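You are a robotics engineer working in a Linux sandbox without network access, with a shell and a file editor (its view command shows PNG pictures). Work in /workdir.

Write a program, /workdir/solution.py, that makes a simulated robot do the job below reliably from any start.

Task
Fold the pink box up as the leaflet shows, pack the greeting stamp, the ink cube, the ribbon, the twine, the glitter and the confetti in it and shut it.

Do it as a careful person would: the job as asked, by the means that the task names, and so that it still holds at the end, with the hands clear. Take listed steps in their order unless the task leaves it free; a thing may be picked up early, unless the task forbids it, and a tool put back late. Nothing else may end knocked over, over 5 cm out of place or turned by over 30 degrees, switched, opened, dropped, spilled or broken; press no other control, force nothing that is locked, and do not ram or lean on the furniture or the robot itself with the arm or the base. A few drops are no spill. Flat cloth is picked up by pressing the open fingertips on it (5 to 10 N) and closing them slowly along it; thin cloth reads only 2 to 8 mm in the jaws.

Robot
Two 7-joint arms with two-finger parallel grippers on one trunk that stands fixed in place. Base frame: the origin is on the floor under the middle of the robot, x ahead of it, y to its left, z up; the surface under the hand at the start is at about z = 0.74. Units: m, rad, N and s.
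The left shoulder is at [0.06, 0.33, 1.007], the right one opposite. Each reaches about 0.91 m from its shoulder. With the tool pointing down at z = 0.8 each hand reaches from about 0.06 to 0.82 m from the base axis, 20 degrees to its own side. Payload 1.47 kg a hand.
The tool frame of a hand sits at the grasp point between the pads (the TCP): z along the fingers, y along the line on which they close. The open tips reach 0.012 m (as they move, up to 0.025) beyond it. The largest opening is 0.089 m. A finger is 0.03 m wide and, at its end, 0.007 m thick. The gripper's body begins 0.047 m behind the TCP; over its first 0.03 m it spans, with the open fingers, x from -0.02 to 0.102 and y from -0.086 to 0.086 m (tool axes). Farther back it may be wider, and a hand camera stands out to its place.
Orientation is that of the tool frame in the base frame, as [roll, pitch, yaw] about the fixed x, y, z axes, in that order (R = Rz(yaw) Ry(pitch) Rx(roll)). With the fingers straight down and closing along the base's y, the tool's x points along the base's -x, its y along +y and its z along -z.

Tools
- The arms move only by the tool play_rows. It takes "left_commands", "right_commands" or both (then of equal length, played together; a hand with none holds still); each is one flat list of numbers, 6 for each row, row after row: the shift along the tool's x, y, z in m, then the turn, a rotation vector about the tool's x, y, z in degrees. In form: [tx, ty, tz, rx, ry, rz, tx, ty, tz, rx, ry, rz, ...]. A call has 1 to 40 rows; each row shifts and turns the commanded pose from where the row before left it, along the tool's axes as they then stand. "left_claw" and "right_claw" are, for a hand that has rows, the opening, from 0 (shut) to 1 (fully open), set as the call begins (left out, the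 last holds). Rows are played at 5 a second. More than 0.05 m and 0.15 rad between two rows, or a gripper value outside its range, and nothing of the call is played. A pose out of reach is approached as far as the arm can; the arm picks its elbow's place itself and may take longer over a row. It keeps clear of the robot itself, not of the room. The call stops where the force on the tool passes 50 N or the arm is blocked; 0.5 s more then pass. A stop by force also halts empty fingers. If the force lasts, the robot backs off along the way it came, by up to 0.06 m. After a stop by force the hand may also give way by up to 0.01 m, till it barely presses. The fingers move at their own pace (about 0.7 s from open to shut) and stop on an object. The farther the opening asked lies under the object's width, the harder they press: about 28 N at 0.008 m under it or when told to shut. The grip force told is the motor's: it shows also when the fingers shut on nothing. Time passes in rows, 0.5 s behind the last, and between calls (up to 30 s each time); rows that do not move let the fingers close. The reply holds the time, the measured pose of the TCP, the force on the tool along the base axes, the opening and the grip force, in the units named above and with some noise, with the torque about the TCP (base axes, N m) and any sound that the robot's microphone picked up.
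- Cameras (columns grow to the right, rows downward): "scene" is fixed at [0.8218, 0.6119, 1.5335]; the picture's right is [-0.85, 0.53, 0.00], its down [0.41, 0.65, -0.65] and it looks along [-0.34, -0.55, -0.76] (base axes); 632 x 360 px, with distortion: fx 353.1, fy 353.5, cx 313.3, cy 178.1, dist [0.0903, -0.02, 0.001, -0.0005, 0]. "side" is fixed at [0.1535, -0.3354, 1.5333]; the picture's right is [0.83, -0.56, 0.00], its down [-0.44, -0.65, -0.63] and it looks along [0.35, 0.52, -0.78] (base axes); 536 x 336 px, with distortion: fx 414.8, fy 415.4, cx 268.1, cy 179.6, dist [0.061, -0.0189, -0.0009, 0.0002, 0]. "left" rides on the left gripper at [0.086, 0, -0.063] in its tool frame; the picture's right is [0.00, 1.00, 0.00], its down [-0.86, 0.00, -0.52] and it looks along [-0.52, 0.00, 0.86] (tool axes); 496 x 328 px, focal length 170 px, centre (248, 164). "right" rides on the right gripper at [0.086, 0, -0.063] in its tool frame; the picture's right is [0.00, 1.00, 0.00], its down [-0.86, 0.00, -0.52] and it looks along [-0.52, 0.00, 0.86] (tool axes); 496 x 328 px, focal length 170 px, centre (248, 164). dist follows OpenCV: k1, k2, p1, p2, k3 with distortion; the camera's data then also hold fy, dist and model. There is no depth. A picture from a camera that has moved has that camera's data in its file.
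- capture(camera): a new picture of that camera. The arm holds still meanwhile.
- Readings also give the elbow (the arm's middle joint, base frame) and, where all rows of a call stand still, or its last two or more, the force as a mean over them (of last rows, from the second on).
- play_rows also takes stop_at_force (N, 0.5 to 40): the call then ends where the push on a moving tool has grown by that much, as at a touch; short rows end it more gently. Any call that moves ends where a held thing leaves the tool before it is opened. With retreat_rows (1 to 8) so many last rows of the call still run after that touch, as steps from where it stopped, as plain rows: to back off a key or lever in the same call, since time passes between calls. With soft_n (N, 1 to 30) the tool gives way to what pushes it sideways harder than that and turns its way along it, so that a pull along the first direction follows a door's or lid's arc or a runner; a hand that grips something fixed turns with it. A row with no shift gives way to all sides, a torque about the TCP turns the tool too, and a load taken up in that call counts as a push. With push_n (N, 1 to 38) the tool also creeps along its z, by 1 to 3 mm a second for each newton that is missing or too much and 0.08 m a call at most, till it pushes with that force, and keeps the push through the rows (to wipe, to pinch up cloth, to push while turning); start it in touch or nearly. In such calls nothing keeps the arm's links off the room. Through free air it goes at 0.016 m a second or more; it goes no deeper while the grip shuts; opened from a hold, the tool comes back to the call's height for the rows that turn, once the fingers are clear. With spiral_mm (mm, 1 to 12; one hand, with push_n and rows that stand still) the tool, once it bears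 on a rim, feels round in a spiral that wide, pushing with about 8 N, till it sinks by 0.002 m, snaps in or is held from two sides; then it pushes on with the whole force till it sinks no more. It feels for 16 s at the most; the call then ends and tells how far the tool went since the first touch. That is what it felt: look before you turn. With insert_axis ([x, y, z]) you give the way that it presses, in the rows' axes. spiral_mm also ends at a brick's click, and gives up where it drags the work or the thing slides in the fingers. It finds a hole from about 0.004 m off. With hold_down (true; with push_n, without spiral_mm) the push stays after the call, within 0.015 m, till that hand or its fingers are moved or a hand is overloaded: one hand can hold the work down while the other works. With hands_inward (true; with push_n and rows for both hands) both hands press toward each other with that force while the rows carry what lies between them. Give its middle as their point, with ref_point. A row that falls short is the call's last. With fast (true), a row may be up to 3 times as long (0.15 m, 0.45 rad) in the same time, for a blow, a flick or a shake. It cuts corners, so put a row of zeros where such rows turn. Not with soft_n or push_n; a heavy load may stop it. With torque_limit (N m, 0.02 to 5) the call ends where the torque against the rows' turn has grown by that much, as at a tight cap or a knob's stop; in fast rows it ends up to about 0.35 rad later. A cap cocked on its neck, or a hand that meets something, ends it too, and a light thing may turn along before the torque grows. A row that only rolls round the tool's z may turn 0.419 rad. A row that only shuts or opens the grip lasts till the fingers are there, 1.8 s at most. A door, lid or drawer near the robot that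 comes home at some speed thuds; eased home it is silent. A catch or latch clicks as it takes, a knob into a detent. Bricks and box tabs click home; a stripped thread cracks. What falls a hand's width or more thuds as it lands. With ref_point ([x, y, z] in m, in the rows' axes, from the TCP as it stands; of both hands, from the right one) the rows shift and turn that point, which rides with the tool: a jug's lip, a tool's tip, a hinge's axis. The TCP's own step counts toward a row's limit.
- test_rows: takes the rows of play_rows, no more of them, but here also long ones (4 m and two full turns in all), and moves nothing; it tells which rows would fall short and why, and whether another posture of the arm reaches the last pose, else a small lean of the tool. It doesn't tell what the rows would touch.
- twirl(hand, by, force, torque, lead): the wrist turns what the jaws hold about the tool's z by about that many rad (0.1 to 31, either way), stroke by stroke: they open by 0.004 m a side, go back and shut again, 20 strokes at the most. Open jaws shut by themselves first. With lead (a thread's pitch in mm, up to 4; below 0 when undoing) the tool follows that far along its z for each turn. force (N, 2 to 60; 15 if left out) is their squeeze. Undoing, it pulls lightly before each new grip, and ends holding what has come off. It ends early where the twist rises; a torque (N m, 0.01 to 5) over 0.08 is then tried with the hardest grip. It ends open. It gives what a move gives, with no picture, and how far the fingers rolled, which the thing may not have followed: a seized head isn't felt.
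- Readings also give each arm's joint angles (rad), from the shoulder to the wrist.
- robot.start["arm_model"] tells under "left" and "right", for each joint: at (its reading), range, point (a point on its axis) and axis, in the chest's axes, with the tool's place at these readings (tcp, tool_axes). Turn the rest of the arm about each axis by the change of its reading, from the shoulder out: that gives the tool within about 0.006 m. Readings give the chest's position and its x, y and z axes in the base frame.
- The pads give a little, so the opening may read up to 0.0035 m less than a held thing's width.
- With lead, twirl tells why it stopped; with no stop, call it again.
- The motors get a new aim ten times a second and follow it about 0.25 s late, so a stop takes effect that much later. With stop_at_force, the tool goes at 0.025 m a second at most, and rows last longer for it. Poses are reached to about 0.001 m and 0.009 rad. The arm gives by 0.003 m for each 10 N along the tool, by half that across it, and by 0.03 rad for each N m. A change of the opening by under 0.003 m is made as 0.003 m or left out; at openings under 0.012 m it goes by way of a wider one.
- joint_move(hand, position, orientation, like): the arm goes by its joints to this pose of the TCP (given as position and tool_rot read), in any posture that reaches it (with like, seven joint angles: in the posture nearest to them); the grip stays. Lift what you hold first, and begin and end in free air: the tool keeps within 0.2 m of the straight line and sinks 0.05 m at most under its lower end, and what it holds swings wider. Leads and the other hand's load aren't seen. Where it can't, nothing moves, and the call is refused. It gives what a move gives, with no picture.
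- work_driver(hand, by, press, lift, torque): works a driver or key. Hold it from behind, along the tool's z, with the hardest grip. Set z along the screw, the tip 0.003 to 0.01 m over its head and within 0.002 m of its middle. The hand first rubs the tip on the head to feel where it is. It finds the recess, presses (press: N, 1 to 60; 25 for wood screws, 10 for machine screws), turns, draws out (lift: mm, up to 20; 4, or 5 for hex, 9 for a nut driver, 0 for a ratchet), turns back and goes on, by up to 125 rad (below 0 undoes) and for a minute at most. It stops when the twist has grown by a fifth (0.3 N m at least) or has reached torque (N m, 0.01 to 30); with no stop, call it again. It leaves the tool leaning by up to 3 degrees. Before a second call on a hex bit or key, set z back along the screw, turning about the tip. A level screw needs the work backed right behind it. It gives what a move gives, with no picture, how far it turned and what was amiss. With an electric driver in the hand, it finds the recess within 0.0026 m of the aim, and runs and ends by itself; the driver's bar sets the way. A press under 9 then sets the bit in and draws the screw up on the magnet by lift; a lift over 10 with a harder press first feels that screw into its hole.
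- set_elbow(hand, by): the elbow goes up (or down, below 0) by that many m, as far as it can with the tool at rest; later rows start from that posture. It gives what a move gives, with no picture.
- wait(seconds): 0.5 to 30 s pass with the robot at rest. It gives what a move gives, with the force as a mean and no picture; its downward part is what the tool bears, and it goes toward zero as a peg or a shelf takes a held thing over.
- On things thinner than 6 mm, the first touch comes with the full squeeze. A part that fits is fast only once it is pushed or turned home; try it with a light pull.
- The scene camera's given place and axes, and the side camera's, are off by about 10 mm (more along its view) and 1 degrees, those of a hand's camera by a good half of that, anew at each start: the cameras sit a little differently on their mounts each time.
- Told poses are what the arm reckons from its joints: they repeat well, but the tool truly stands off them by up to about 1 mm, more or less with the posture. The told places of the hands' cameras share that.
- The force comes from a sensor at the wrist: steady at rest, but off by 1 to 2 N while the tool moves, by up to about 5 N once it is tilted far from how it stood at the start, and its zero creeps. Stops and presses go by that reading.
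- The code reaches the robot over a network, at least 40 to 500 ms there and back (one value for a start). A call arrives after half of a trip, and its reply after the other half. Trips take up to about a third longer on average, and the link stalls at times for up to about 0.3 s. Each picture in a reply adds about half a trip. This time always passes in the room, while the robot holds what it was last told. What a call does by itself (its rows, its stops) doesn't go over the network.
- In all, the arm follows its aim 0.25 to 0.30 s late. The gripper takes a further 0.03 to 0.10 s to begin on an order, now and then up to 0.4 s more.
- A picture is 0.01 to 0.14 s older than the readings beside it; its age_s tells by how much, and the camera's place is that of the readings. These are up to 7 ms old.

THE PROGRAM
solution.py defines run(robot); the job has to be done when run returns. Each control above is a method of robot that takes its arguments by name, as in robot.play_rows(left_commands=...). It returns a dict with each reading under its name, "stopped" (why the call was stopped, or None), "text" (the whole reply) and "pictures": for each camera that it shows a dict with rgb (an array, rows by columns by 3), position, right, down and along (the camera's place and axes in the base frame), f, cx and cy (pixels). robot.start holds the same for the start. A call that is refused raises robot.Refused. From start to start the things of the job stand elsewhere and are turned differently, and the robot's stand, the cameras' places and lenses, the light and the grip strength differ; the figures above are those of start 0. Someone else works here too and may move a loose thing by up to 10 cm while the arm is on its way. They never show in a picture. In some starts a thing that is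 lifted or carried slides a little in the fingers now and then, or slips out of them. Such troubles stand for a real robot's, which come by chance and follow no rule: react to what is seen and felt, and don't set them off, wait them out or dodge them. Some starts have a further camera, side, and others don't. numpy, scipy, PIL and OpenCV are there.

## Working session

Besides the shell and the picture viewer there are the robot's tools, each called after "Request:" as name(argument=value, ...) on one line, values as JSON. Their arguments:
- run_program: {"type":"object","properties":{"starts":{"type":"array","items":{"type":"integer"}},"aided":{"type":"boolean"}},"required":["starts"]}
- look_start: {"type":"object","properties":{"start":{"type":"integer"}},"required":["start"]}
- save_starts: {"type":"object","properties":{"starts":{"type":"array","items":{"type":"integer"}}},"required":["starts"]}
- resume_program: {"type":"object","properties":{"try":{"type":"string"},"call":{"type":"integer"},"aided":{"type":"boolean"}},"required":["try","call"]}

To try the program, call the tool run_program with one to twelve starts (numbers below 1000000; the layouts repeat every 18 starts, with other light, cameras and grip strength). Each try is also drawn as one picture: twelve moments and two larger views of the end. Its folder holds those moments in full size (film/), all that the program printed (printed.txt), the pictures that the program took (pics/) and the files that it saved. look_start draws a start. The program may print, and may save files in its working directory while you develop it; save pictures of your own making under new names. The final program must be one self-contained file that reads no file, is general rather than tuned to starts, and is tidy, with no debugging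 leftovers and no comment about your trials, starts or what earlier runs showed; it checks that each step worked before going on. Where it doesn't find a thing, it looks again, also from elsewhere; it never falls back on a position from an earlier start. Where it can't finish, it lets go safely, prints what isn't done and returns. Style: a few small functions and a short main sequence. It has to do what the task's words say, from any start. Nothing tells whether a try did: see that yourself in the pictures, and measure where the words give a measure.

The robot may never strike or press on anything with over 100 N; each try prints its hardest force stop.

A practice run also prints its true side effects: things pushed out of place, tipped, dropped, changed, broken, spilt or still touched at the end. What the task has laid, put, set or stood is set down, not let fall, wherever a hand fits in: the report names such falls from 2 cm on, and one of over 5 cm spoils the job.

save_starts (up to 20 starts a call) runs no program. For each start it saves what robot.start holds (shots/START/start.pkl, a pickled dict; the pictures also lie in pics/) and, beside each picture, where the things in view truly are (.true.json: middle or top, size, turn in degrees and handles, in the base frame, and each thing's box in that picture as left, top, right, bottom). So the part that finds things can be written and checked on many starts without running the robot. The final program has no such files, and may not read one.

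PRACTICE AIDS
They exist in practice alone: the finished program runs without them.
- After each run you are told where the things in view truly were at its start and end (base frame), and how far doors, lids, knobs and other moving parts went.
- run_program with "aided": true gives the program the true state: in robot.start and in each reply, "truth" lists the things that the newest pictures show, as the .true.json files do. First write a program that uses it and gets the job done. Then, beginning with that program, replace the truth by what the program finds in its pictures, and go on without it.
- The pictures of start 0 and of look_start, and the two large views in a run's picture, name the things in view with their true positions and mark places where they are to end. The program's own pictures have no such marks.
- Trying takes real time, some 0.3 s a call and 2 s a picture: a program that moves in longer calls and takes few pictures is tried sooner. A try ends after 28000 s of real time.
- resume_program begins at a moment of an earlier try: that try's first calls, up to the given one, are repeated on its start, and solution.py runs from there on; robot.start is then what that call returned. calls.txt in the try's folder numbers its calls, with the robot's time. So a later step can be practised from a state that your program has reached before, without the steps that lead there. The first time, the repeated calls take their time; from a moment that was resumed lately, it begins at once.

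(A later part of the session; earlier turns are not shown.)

```bash
cd /workdir; ls; wc -l src/*.py; cat build.py; cat mk.sh
```

```text
build.py
d1.py
dev.py
e1.py
ed.py
f1.py
f2.py
f3.py
f4.py
f5.py
f6.py
lg.sh
lib0.py
lib1.py
lib2.py
log.txt
m.py
mk.sh
mm.py
mock.py
off.py
ov.py
pics
runs
shots
shots.pkl
show.py
sm.py
solution.py
src
start0
state_0.pkl
state_1.pkl
state_10.pkl
state_2.pkl
state_3.pkl
state_4.pkl
state_5.pkl
state_6.pkl
state_7.pkl
state_8.pkl
state_9.pkl
t1.py
t10.py
t11.py
t12.py
t13.py
t14.py
t15.py
t16.py
t2.py
t3.py
t4.py
t5.py
t6.py
t7.py
t8.py
t9.py
tab.py
tab2.py
top.py
v
vis.py
x_mock.py
x_truth.py
   75 src/a_geom.py
   63 src/b_model.py
  194 src/c_sight.py
  214 src/d_rig.py
  160 src/e_place.py
  292 src/f_fold.py
  189 src/g_pack.py
   61 src/h_shut.py
 1248 total
"build.py [RUN STEP] [last=N] [extra.py]"
import sys,glob,base64,zlib,pickle
a=[x for x in sys.argv[1:] if not x.endswith('.py') and not x.startswith('last=')]
last=int(([x[5:] for x in sys.argv if x.startswith('last=')] or [99])[0])
s=''.join(open(f).read() for f in sorted(glob.glob('src/*.py')))+open('dev.py').read()
for x in sys.argv[1:]:
    if x.endswith('.py'): s+=open(x).read()
st,k,n=None,0,0
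if a:
    run=sorted(glob.glob('runs/'+a[0]+'*'))[-1]; k=int(a[1]); raw=open(f'{run}/state_{k}.pkl','rb').read(); st=base64.b64encode(raw); n=pickle.loads(zlib.decompress(raw))['n']
    print('resume',run,'call',n)
open('solution.py','w').write(s+f'\nRESUME_STEP,RESUME_CALL,LAST_STEP={k},{n},{last}\nSTATE={st!r}\n')
# mk.sh layouts: compact mock report
for n in "$@"; do echo "## $n $(python3 mock.py $n 2>&1 | python3 -c "
import sys,re
o=[]
for l in sys.stdin:
    m=re.match(r'\s+!! call (\d+): arms (\S+) q6 (\S+) hands (\S+) ik (\S+) bodyz (\S+)(.*)',l)
    if m:
        t=''.join(x for x in ['A'+m[2] if int(m[2])<-5 else '','H'+m[4] if int(m[4])<12 else '','IK'+m[5] if int(m[5])>2 else '','Z'+m[6] if int(m[6])<1 else '','q'+m[3] if 0<float(m[3])<.1 else ''])
        if t: o.append(m[1]+':'+t)
    elif l.startswith('--'): o.append('|'+l[8:].strip().replace('.','').replace('  ',' ') if l[8:10] in('2 ','8 ','10') else '|'+l[8:10].strip())
    elif 'joint_move' in l:
        if not l.strip().endswith('err 0'): o.append(l.strip())
    else: o.append(l.strip()[:150])
print(' '.join(o))")"; done
```

```bash
cd /workdir; cat src/a_geom.py src/b_model.py
```

```text
"""Fold the pink mailer box, pack the six craft supplies in it and shut the lid.

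Lengths are in mm, angles in degrees. The box frame has its origin on the table under the middle of
the box's base, x towards its right side and y towards its lid.
"""
import re
from itertools import product

import cv2
import numpy as np
from scipy.spatial.transform import Rotation

X, Y, Z = np.eye(3)
LEFT, RIGHT = HANDS = ('left', 'right')
SIGN = {LEFT: -1, RIGHT: 1}
SHOULDER = {LEFT: np.array([60, 330, 1007.]), RIGHT: np.array([60, -330, 1007.])}
TABLE_Z = 740
FULL_OPENING = 88.8


class Failed(Exception):
    """A step that could not be done."""


# ---------------------------------------------------------------- geometry

def sin(a):
    return np.sin(np.radians(a))


def cos(a):
    return np.cos(np.radians(a))


def wrap(a):
    return (a + 180) % 360 - 180


def heading(v):
    return np.degrees(np.arctan2(v[1], v[0]))


def rot(axis, a):
    return Rotation.from_rotvec(np.asarray(axis) * np.radians(a)).as_matrix()


def tool(camera, lean=0, towards=0):
    """Fingers down, the camera on the side `camera`, the wrist leaning `towards` a heading."""
    return rot([-sin(towards), cos(towards), 0], lean) @ rot(Z, camera) @ np.diag([1., -1, -1])


def tip_length(opening):
    """How far the fingertips reach beyond the TCP."""
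    return np.sqrt(55 ** 2 - (opening / 2 - 8.9) ** 2) - 30


def tip_at(point, R, opening=0, finger=None, along=0):
    """The pose with the fingertips' middle at point, or the pad edge of the finger on that side."""
    side = 0 if finger is None else np.sign(R[:, 1] @ finger)
    return np.asarray(point, float) - R @ [along, side * opening / 2, tip_length(opening)], R


def shifted(pose, by):
    return pose[0] + by, pose[1]


def backed(pose, by):
    return pose[0] - by * pose[1][:, 2], pose[1]


def turned(pose, pivot, axis, a):
    Q = rot(axis, a)
    return pivot + Q @ (pose[0] - pivot), Q @ pose[1]


# ---------------------------------------------------------------- the box

def mirrored(outline):
    return [(-x, y) for x, y in outline]


def strip(half0, y0, half1, y1):
    return [(-half0, y0), (half0, y0), (half1, y1), (-half1, y1)]


def blank_panels():
    """name: (parent, outward direction, the hinge's distance from the middle, flat outline)."""
    panels = {
        'base': (None, Y, 0, strip(101.5, -66.6, 101.5, 66.6)),
        'front wall': ('base', -Y, 66.6, strip(102, -66.6, 102, -113.8)),
        'wall top': ('front wall', -Y, 113.8, strip(98.5, -113.8, 98.5, -120.4)),
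        'inner wall': ('wall top', -Y, 120.4, strip(98.5, -120.4, 96, -165)),
        'back wall': ('base', Y, 66.6, strip(102, 66.6, 102, 113.7)),
        'lid': ('back wall', Y, 113.7, strip(97.5, 113.7, 97.5, 236.6)),
        'flap': ('lid', Y, 236.6, strip(92, 236.6, 80.5, 275.2))}
    right = {
        'side': [(101.5, -63.3), (149, -63.3), (149, 63.3), (101.5, 63.3)],
        'front ear': [(104, -63.3), (146.7, -63.3), (146.7, -103), (137, -122.3), (104, -122.3)],
        'back ear': [(104, 63.3), (146.7, 63.3), (146.7, 97.5), (137, 117.5), (104, 117.5)],
        'wing': [(97.5, 119), (110, 124.5), (120, 134.6), (135.7, 161), (135.7, 215.5), (97.5, 230.5)],
        'tab': [(37, -165), (75, -165), (70, -168), (42, -168)]}
    for hand, s in SIGN.items():
        hinges = {'side': ('base', s * X, 101.5), 'front ear': (hand + ' side', -Y, 63.3),
                  'back ear': (hand + ' side', Y, 63.3), 'wing': ('lid', s * X, 97.5),
                  'tab': ('inner wall', -Y, 165)}
        for part, outline in right.items():
            panels[f'{hand} {part}'] = hinges[part] + (outline if s > 0 else mirrored(outline),)
    return panels


def rim_points(outline, spacing=15):
    corners = np.array(outline, float)
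    return np.vstack([np.linspace(p, q, int(np.linalg.norm(q - p) / spacing) + 1, endpoint=False)
                      for p, q in zip(corners, np.roll(corners, -1, 0))])


PANELS = blank_panels()
SLABS = {name: np.vstack([np.insert(rim_points(panel[3]), 2, z, 1) for z in (0, 3)])
         for name, panel in PANELS.items()}
BACK_HINGE = np.array([0, 66.6, 0])
PLACE = ['x', 'y', 'yaw']


def box_frame(box):
    return np.array([box['x'], box['y'], TABLE_Z]), rot(Z, box['yaw'])


def box_slabs(box):
    """Points on each panel, in the base frame. `box` holds its place and its hinges' angles."""
    origin, B = box_frame(box)
    t, R = turned((np.zeros(3), np.eye(3)), BACK_HINGE, X, -box['back wall'] * box['on lid'])
    placed = {None: (origin + B @ t, B @ R)}
    for name, (parent, out, distance, _) in PANELS.items():
        t, R = turned((np.zeros(3), np.eye(3)), out * distance + 1.5 * Z, (out[1], -out[0], 0), box[name])
        placed[name] = placed[parent][0] + placed[parent][1] @ t, placed[parent][1] @ R
    return [placed[name][0] + SLABS[name] @ placed[name][1].T for name in PANELS]
```

```bash
cd /workdir; cat src/c_sight.py src/d_rig.py
```

```text
# ---------------------------------------------------------------- sight

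GRID_CORNER = np.array([100, -500])


def table_grid():
    """Points of the table's plane, 5 mm apart."""
    return np.insert(np.indices((180, 240)).transpose(1, 2, 0) * 5. + GRID_CORNER, 2, TABLE_Z, 2)


def grid_cell(points):
    return np.clip(np.round((points[..., :2] - GRID_CORNER) / 5), 0, [179, 239]).astype(np.int32)


def commonest(colours):
    """The most frequent yellowish colour: that of the table."""
    counts, *edges = np.histogram2d(*colours.reshape(-1, 2).T, bins=50, range=[(-0.4, 0.1), (0.17, 0.67)])
    peak = np.unravel_index(cv2.GaussianBlur(counts, (0, 0), 1.5).argmax(), counts.shape)
    return np.array([edge[i] + 0.005 for edge, i in zip(edges, peak)], np.float32)


class View:
    """A picture, sorted into pink card, background and what may hide either."""

    def __init__(self, camera, picture, table=None):
        self.camera, self.rgb = camera, picture['rgb']
        self.position = np.array(picture['position']) * 1000
        self.axes = np.array([picture[k] for k in ('right', 'down', 'along')]).T
        self.focal = np.array([picture['f'], picture.get('fy', picture['f'])])
        self.centre = np.array([picture['cx'], picture['cy']])
        self.dist = np.array(picture.get('dist', np.zeros(5)), float)
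        rgb = cv2.GaussianBlur(self.rgb.astype(np.float32), (0, 0), 0.7) + 3
        r, g, b = np.log(rgb).transpose(2, 0, 1)
        colour, self.bright = np.dstack([r + b - 2 * g, g - b]), rgb.max(2)
        self.table = commonest(self.sample(colour, table_grid()[40:120, :220], {})) if table is None else table
        self.magenta, yellow = (colour - self.table).transpose(2, 0, 1)
        self.blue = -yellow - 0.65 * self.magenta  # zero for wood, pink card and any blend of the two
        self.pink = np.clip((self.magenta - 0.13) / 0.25, 0, 1)
        other = ((self.blue > 0.1) & (self.magenta < 0.28)) | (self.bright < 48) | (self.bright > 256)
        down, right = (np.indices(other.shape) - self.centre[::-1, None, None]) / self.focal[0]
        other |= down > 0.6 + 0.4 * right ** 6  # the gripper's own body
        other = cv2.morphologyEx(other.astype(np.uint8), cv2.MORPH_OPEN, np.ones((3, 3)))
        self.known = 1 - cv2.dilate(other, np.ones((7, 7))).astype(np.float32)

    def placed(self, mounts):
        """The camera's place and axes, corrected for how it sits on its mount."""
        error = [mounts.get((self.camera, i), 0) for i in range(6)]
        return self.position + self.axes @ error[:3], self.axes @ rot(error[3:], 1)

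    def project(self, points, mounts):
        """Pixels of base-frame points, and which of them lie before the camera."""
        position, axes = self.placed(mounts)
        q = (points - position) @ axes
        xy = q[..., :2] / np.maximum(q[..., 2:], 15)
        r2 = np.minimum((xy ** 2).sum(-1, keepdims=True), 2)
        return xy * (1 + self.dist[0] * r2 + self.dist[1] * r2 ** 2) * self.focal + self.centre, q[..., 2] > 15

    def on_plane(self, pixels, height, mounts):
        """Where the pixels' rays meet the level plane that high above the table."""
        position, axes = self.placed(mounts)
        xy = ((pixels - self.centre) / self.focal).reshape(-1, 1, 2)
        rays = np.insert(cv2.undistortPoints(xy, np.eye(3), self.dist)[:, 0], 2, 1, 1) @ axes.T
        return position + rays * (TABLE_Z + height - position[2]) / np.minimum(rays[:, 2:], -0.05)

    def sample(self, image, points, mounts):
        """The image's values at a grid of base-frame points; 0 outside the picture."""
        pixels, ahead = self.project(points, mounts)
        pixels[~ahead] = -10
        return cv2.remap(image.astype(np.float32), pixels.astype(np.float32), None, cv2.INTER_LINEAR)

    def silhouette(self, slabs, mounts, scale=4):
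        h, w = self.pink.shape
        pixels, ahead = self.project(np.vstack(slabs), mounts)
        pixels = np.round(((pixels + 0.5) * scale - 0.5) * 16).astype(np.int32)
        canvas = np.zeros((h * scale, w * scale), np.uint8)
        cuts = np.cumsum([len(s) for s in slabs])[:-1]
        for points, seen in zip(np.split(pixels, cuts), np.split(ahead, cuts)):
            if seen.sum() > 2:
                cv2.fillConvexPoly(canvas, cv2.convexHull(points[seen]), 255, shift=4)
        return cv2.resize(canvas, (w, h), interpolation=cv2.INTER_AREA).astype(np.float32) / 255


def telling(view, box):
    """The pixels that tell card from background: those not hidden by the hands or by what is packed."""
    if not box['packed']:
        return view.known
    origin, B = box_frame(box)
    contents = origin + np.array(list(product((-88, 88), (-50, 55), (3, 24)))) @ B.T
    return view.known * np.maximum(1 - view.silhouette([contents], box, 1), view.pink)


def blurred(image, sigma):
    step = max(1, int(sigma / 1.5))
    small = cv2.resize(image, None, fx=1 / step, fy=1 / step, interpolation=cv2.INTER_AREA)
    return cv2.GaussianBlur(small, (0, 0), sigma / step).ravel()


def largest_patch(mask):
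    mask = cv2.morphologyEx(mask.astype(np.uint8), cv2.MORPH_OPEN, np.ones((3, 3)))
    count, labels, stats, _ = cv2.connectedComponentsWithStats(mask)
    return (labels == 1 + stats[1:, cv2.CC_STAT_AREA].argmax()).astype(np.uint8) if count > 1 else mask


def misfit(views, box):
    """The share of the box's outline region that the pictures contradict."""
    slabs, wrong, area = box_slabs(box), 0, 1
    for view in views:
        drawn = view.silhouette(slabs, box, 1)
        near = cv2.dilate(drawn, np.ones((41, 41))) * telling(view, box)
        wrong += (np.abs(drawn - view.pink) * near).sum()
        area += (np.maximum(drawn, view.pink) * near).sum()
    return wrong / area if area > 1500 else 1


def fit(views, box, spreads, blurs=(6, 3, 1.5, 1.5)):
    """Adjust the entries of `box` named in `spreads`, so that its outline matches the pictures."""
    box, keys = dict(box), list(spreads)
    start, prior = np.array([box.get(k, 0) for k in keys], float), 1 / np.array(list(spreads.values())) ** 2
    steps = [(1 if k[1] < 3 else 0.25) if isinstance(k, tuple) else {'x': 1, 'y': 1, 'yaw': 0.5}.get(k, 2)
             for k in keys]
    values = start.copy()
    for sigma in blurs:
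        H, g = np.diag(prior), prior * (start - values)
        nudged = [{**box, k: v + s} for k, v, s in zip(keys, values, steps)]
        slabs = box_slabs(box)
        moved = [slabs if isinstance(k, tuple) else box_slabs(b) for k, b in zip(keys, nudged)]
        for view in views:
            drawn, known = view.silhouette(slabs, box), telling(view, box)
            error = blurred((view.pink - drawn) * known, sigma)
            J = np.zeros((len(keys), len(error)))
            for i, k in enumerate(keys):
                if not isinstance(k, tuple) or k[0] == view.camera:
                    J[i] = blurred((view.silhouette(moved[i], nudged[i]) - drawn) * known, sigma) / steps[i]
            weight = 1 / (1 + (error / 0.15) ** 2) ** (1 if sigma > 2 else 2)
            H += (J * weight) @ J.T
            g += (J * weight) @ error
        values += np.linalg.solve(H, g)
        box.update(zip(keys, values))
    return box


def search(views, box, turns):
    """Lay the box over the largest pink patch, trying it turned by each of `turns`."""
    view = max(views, key=lambda v: (v.pink * v.known).sum())

    def middle(mask):
        m = cv2.moments(mask)
        return view.on_plane(np.array([m['m10'], m['m01']]) / max(m['m00'], 1), 0, box)[0]

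    seen = middle(largest_patch((view.pink > 0.5) * view.known))
    tries = []
    for turn in turns:
        guess = {**box, 'x': seen[0], 'y': seen[1], 'yaw': box['yaw'] + turn}
        for _ in range(4):
            shift = seen - middle(view.silhouette(box_slabs(guess), guess, 1) * view.known)
            guess.update(x=guess['x'] + shift[0], y=guess['y'] + shift[1])
        tries.append(guess)
    best = sorted(tries, key=lambda b: misfit(views, b))[:3]
    loose = {'x': 100, 'y': 100, 'yaw': 30}
    return min((fit(views, b, loose, (12, 12, 6, 6, 3)) for b in best), key=lambda b: misfit(views, b))


class Table:
    """Where the table's front edge runs, and how far each place is from the board and the leaflet."""

    def __init__(self, views, box):
        grid = table_grid()

        def votes(test):
            return sum(v.sample(test(v) & (v.bright > 48), grid, box) > 0.5 for v in views)

        taken = np.zeros(grid.shape[:2], np.uint8)
        board = largest_patch(votes(lambda v: (v.blue > 0.27) & (v.magenta < 0.2)) >= 2)
        if board.any():
            cv2.fillConvexPoly(board, cv2.boxPoints(cv2.minAreaRect(cv2.findNonZero(board))).round().astype(int), 1)
        for slab in box_slabs(box):
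            cv2.fillConvexPoly(taken, cv2.convexHull(grid_cell(slab)[:, ::-1].copy()), 1)
        wood = votes(lambda v: (v.magenta < 0.06) & (v.blue < 0.1))
        tall = (wood == 0) & (grid[..., 0] > 600) & (cv2.dilate(taken | board, np.ones((5, 5))) == 0)
        tall = cv2.morphologyEx(tall.astype(np.uint8), cv2.MORPH_OPEN, np.ones((5, 5)))
        self.to_board, self.to_tall = (5 * np.minimum(cv2.distanceTransform(1 - m, cv2.DIST_L2, 5), 99)
                                       for m in (board, tall))
        self.board = grid[board > 0].mean(0) if board.any() else None
        colours = np.hstack([v.sample(np.log(v.rgb + 8.), grid[:80, 80:200], box) for v in views])
        colours = np.ma.masked_less(colours, 2)
        steps = np.ma.median(np.abs(colours[4:] - colours[:-4]).sum(2), 1).filled(0)
        self.edge = grid[2 + steps.argmax(), 0, 0]

    def room(self, points):
        """Distances of the points from the board, from anything tall and from the table's edge."""
        i, j = np.moveaxis(grid_cell(points), -1, 0)
        return self.to_board[i, j], self.to_tall[i, j], points[..., 0] - self.edge


# ---------------------------------------------------------------- the arms

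POSTURE = {LEFT: [-0.5, -0.3, 0.4, 2.2, 0.1, 1.1], RIGHT: [0, 0.5, 0.9, 1.7, -0.4, 1.2]}


def wrist_angle(hand, pose):
    """The camera's heading from the arm's own; the wrist can't turn through 180."""
    return wrap(heading(pose[1][:, 0]) - heading(pose[0] - SHOULDER[hand]))


def within_reach(hand, pose):
    """The pose, drawn in towards the shoulder if the arm is too short for it."""
    wrist = pose[0] - 247 * pose[1][:, 2] - SHOULDER[hand]
    level = np.linalg.norm(wrist[:2])
    excess = level - 76 - np.sqrt(640 ** 2 - wrist[2] ** 2)
    return shifted(pose, -wrist * [1, 1, 0] * max(excess, 0) / level)


def turn_between(R, Q):
    return Rotation.from_matrix(R.T @ Q).as_rotvec()


def in_rows(start, waypoints, step):
    """Cut the way into rows. Each waypoint holds a pose for every moving hand."""
    rows, before = [], np.zeros((len(start), 3))
    for goal in waypoints:
        shifts = np.array([q - p for (p, _), (q, _) in zip(start, goal)])
        turns = np.array([turn_between(R, Q) for (_, R), (_, Q) in zip(start, goal)])
        lengths, speeds = np.linalg.norm(shifts, axis=1), np.linalg.norm(before, axis=1)
        count = int(max(lengths.max() / step, np.linalg.norm(turns, axis=1).max() / 0.145) - 1e-6) + 1
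        if ((speeds > 14) & ((before * shifts).sum(1) < 0.7 * speeds * lengths)).any():
            rows.append(start)  # a pause, so that the corner isn't cut
        rows += [[(p + shift * i / count, R @ Rotation.from_rotvec(turn * i / count).as_matrix())
                  for (p, R), shift, turn in zip(start, shifts, turns)] for i in range(1, count + 1)]
        start, before = goal, shifts / count
    return rows


class Rig:
    """The robot, moved in the box frame, and what is known of the box."""

    def __init__(self, robot):
        self.robot, self.last = robot, robot.start
        self.box = dict.fromkeys([*PANELS, *PLACE, 'on lid', 'packed'], 0)
        self.table, self.colours, self.pressing, self.clicks = None, {}, {}, 0
        self.loose, self.packed = {}, set()
        self.aim = {hand: self.measured(hand) for hand in HANDS}

    def measured(self, hand):
        return (np.array(self.last[hand + '_position']) * 1000,
                Rotation.from_euler('xyz', self.last[hand + '_tool_rot']).as_matrix())

    def local(self, pose):
        origin, B = box_frame(self.box)
        return B.T @ (pose[0] - origin), B.T @ pose[1]

    def world(self, pose):
        origin, B = box_frame(self.box)
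        return origin + B @ pose[0], B @ pose[1]

    def pose(self, hand):
        return self.local(self.aim[hand])

    def opening(self, hand):
        return self.last[hand + '_grip_width'] * 1000

    def force(self, hand):
        return box_frame(self.box)[1].T @ self.last[hand + '_force']

    def call(self, name, **arguments):
        try:
            self.last = getattr(self.robot, name)(**arguments)
        except self.robot.Refused as refusal:
            raise Failed(f'a move was refused ({refusal})') from None
        heard = re.search('heard:.*', self.last['text'])
        self.clicks += heard[0].count('click') if heard else 0

    def play(self, hands, rows, openings, options):
        for i, hand in enumerate(hands):
            numbers = []
            for q, Q in (row[i] for row in rows):
                p, R = self.aim[hand]
                numbers += [*(R.T @ (q - p) / 1000), *np.degrees(turn_between(R, Q))]
                self.aim[hand] = q, Q
            options = {**options, hand + '_commands': [float(n) for n in numbers]}
            if openings.get(hand) is not None:
                options[hand + '_claw'] = float(np.clip(openings[hand] / FULL_OPENING, 0, 1))
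        self.call('play_rows', **options)
        if self.last['stopped']:
            self.aim.update({hand: self.measured(hand) for hand in hands})
        return self.last['stopped']

    def move(self, ways, openings=None, step=45, **options):
        """Take the hands through their lists of poses together. Tells whether a touch ended it."""
        hands, length = list(ways), max(len(way) for way in ways.values())
        waypoints = [[self.world(way[min(i, len(way) - 1)]) for way in ways.values()] for i in range(length)]
        rows = in_rows([self.aim[hand] for hand in hands], waypoints, step)
        while rows:
            stopped = self.play(hands, rows[:40], openings or {}, options)
            if not stopped:
                rows = rows[40:]
            elif 'left the tool' in stopped:
                done = int(re.search(r'row (\d+)', stopped)[1])
                rows = in_rows([self.aim[hand] for hand in hands], rows[min(done, len(rows) - 1):], step)
            elif 'stop_at_force' in options:
                return True
            else:
                raise Failed(f'a move was stopped ({stopped})')
        for hand in hands:
            if np.linalg.norm(self.measured(hand)[0] - self.aim[hand][0]) > 35:
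                self.aim[hand] = self.measured(hand)
                raise Failed(f'the {hand} hand did not get where it should')
        return False

    def go(self, hand, way, opening=None, **options):
        return self.move({hand: way}, {hand: opening}, **options)

    def nudge(self, hand, by, opening=None, rows=2, **options):
        way = [shifted(self.pose(hand), by * (i + 1) / rows) for i in range(rows)]
        return self.go(hand, way, opening, **options)

    def grip(self, hand, opening):
        self.nudge(hand, 0 * Z, opening, 3)

    def dwell(self, seconds):
        self.call('wait', seconds=seconds)

    def travel(self, goals, openings=None):
        """Through free air: up to the goal's height, then across, the wrist turning the way it can."""
        ways = {}
        for hand, (q, Q) in goals.items():
            p, R = self.pose(hand)
            ends = self.aim[hand], self.world((q, Q))
            turn = wrist_angle(hand, ends[1]) - wrist_angle(hand, ends[0]) + wrap(
                heading(ends[1][0] - SHOULDER[hand]) - heading(ends[0][0] - SHOULDER[hand]))
            top = max(p[2], q[2])
            p, over = np.array([*p[:2], top]), np.array([*q[:2], top])
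            halfway = [((p + over) / 2, tool(heading(R[:, 0]) + turn / 2))] if abs(turn) > 120 else []
            way = [(p, R), *halfway, (over, Q)]
            ways[hand] = [self.local(within_reach(hand, self.world(pose))) for pose in way] + [(q, Q)]
        self.move(ways, openings)
        self.aim.update({hand: self.measured(hand) for hand in goals})

    def jump(self, hand, pose, posture=None):
        """Go by the joints, to set the elbow and the wrist anew."""
        p, R = self.world(pose)
        like = [*(posture or POSTURE[hand]), -SIGN[hand] * np.radians(wrist_angle(hand, (p, R)))]
        self.call('joint_move', hand=hand, position=(p / 1000).tolist(), like=[float(q) for q in like],
                  orientation=Rotation.from_matrix(R).as_euler('xyz').tolist())
        self.aim[hand] = self.measured(hand)

    def touch(self, hand, pose, force=2):
        """Go down towards pose until the hand meets something; how far above pose that is."""
        if not self.go(hand, [pose], step=1.5, stop_at_force=force):
            raise Failed(f'the {hand} hand found nothing under it')
        return self.pose(hand)[0][2] - pose[0][2]

    def bear_down(self, hand, force=28):
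        """Hold down what the fingers touch. The arm gives outwards under load, so it aims inwards."""
        inwards = (self.local((SHOULDER[hand], np.eye(3)))[0] - self.pose(hand)[0]) * [1, 1, 0]
        self.pressing[hand] = (inwards * (2 / np.linalg.norm(inwards) + 0.009) - 12.6 * Z) * force / 28
        self.nudge(hand, self.pressing[hand], rows=3)
        self.keep_pushing(hand, force)

    def keep_pushing(self, hand, force):
        self.nudge(hand, 0 * Z, rows=3, push_n=force, hold_down=True,
                   insert_axis=(self.pose(hand)[1].T @ -Z).tolist())

    def let_up(self, hand, opening=None):
        if hand in self.pressing:
            self.nudge(hand, 3 * Z - self.pressing.pop(hand), rows=3)
        if opening:
            self.grip(hand, opening)
        self.nudge(hand, 25 * Z)
        self.aim[hand] = self.measured(hand)
        self.nudge(hand, 60 * Z)

    def view(self, camera):
        view = View(camera, self.robot.capture(camera=camera)['pictures'][camera], self.colours.get(camera))
        self.colours[camera] = view.table
        return view

    def look(self, hands, angles=None):
        """Update the box's place, and those hinges for which `angles` lists possible values.

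        Tells how far the box was from where it was thought to be.
        """
        angles = angles or {}
        before, spreads = self.box, {'x': 5, 'y': 5, 'yaw': 2, **dict.fromkeys(angles, 8)}
        views = [self.view(hand) for hand in hands]

        def refined(box):
            for name, values in angles.items():
                box = min(({**box, name: a} for a in values), key=lambda b: misfit(views, b))
            return fit(views, box, spreads, (6, 6, 3, 3, 1.5, 1.5))

        box = refined(before)
        if misfit(views, box) > 0.06:
            moved = refined(search(views, before, (-20, 0, 20)))
            box = moved if misfit(views, moved) < 0.8 * misfit(views, box) else box
        if misfit(views, box) > 0.18:
            raise Failed('the box does not look as it should')
        self.box = box
        return np.hypot(box['x'] - before['x'], box['y'] - before['y']) + 2 * abs(box['yaw'] - before['yaw'])

    def approach(self, goals, openings=None, angles=None):
        """Travel to poses over the box and look from there; follow the box if it has been moved."""
        for _ in range(4):
            self.travel(goals, openings)
            if self.look(list(goals), angles) < 10:
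                return
        raise Failed('the box keeps moving')
```

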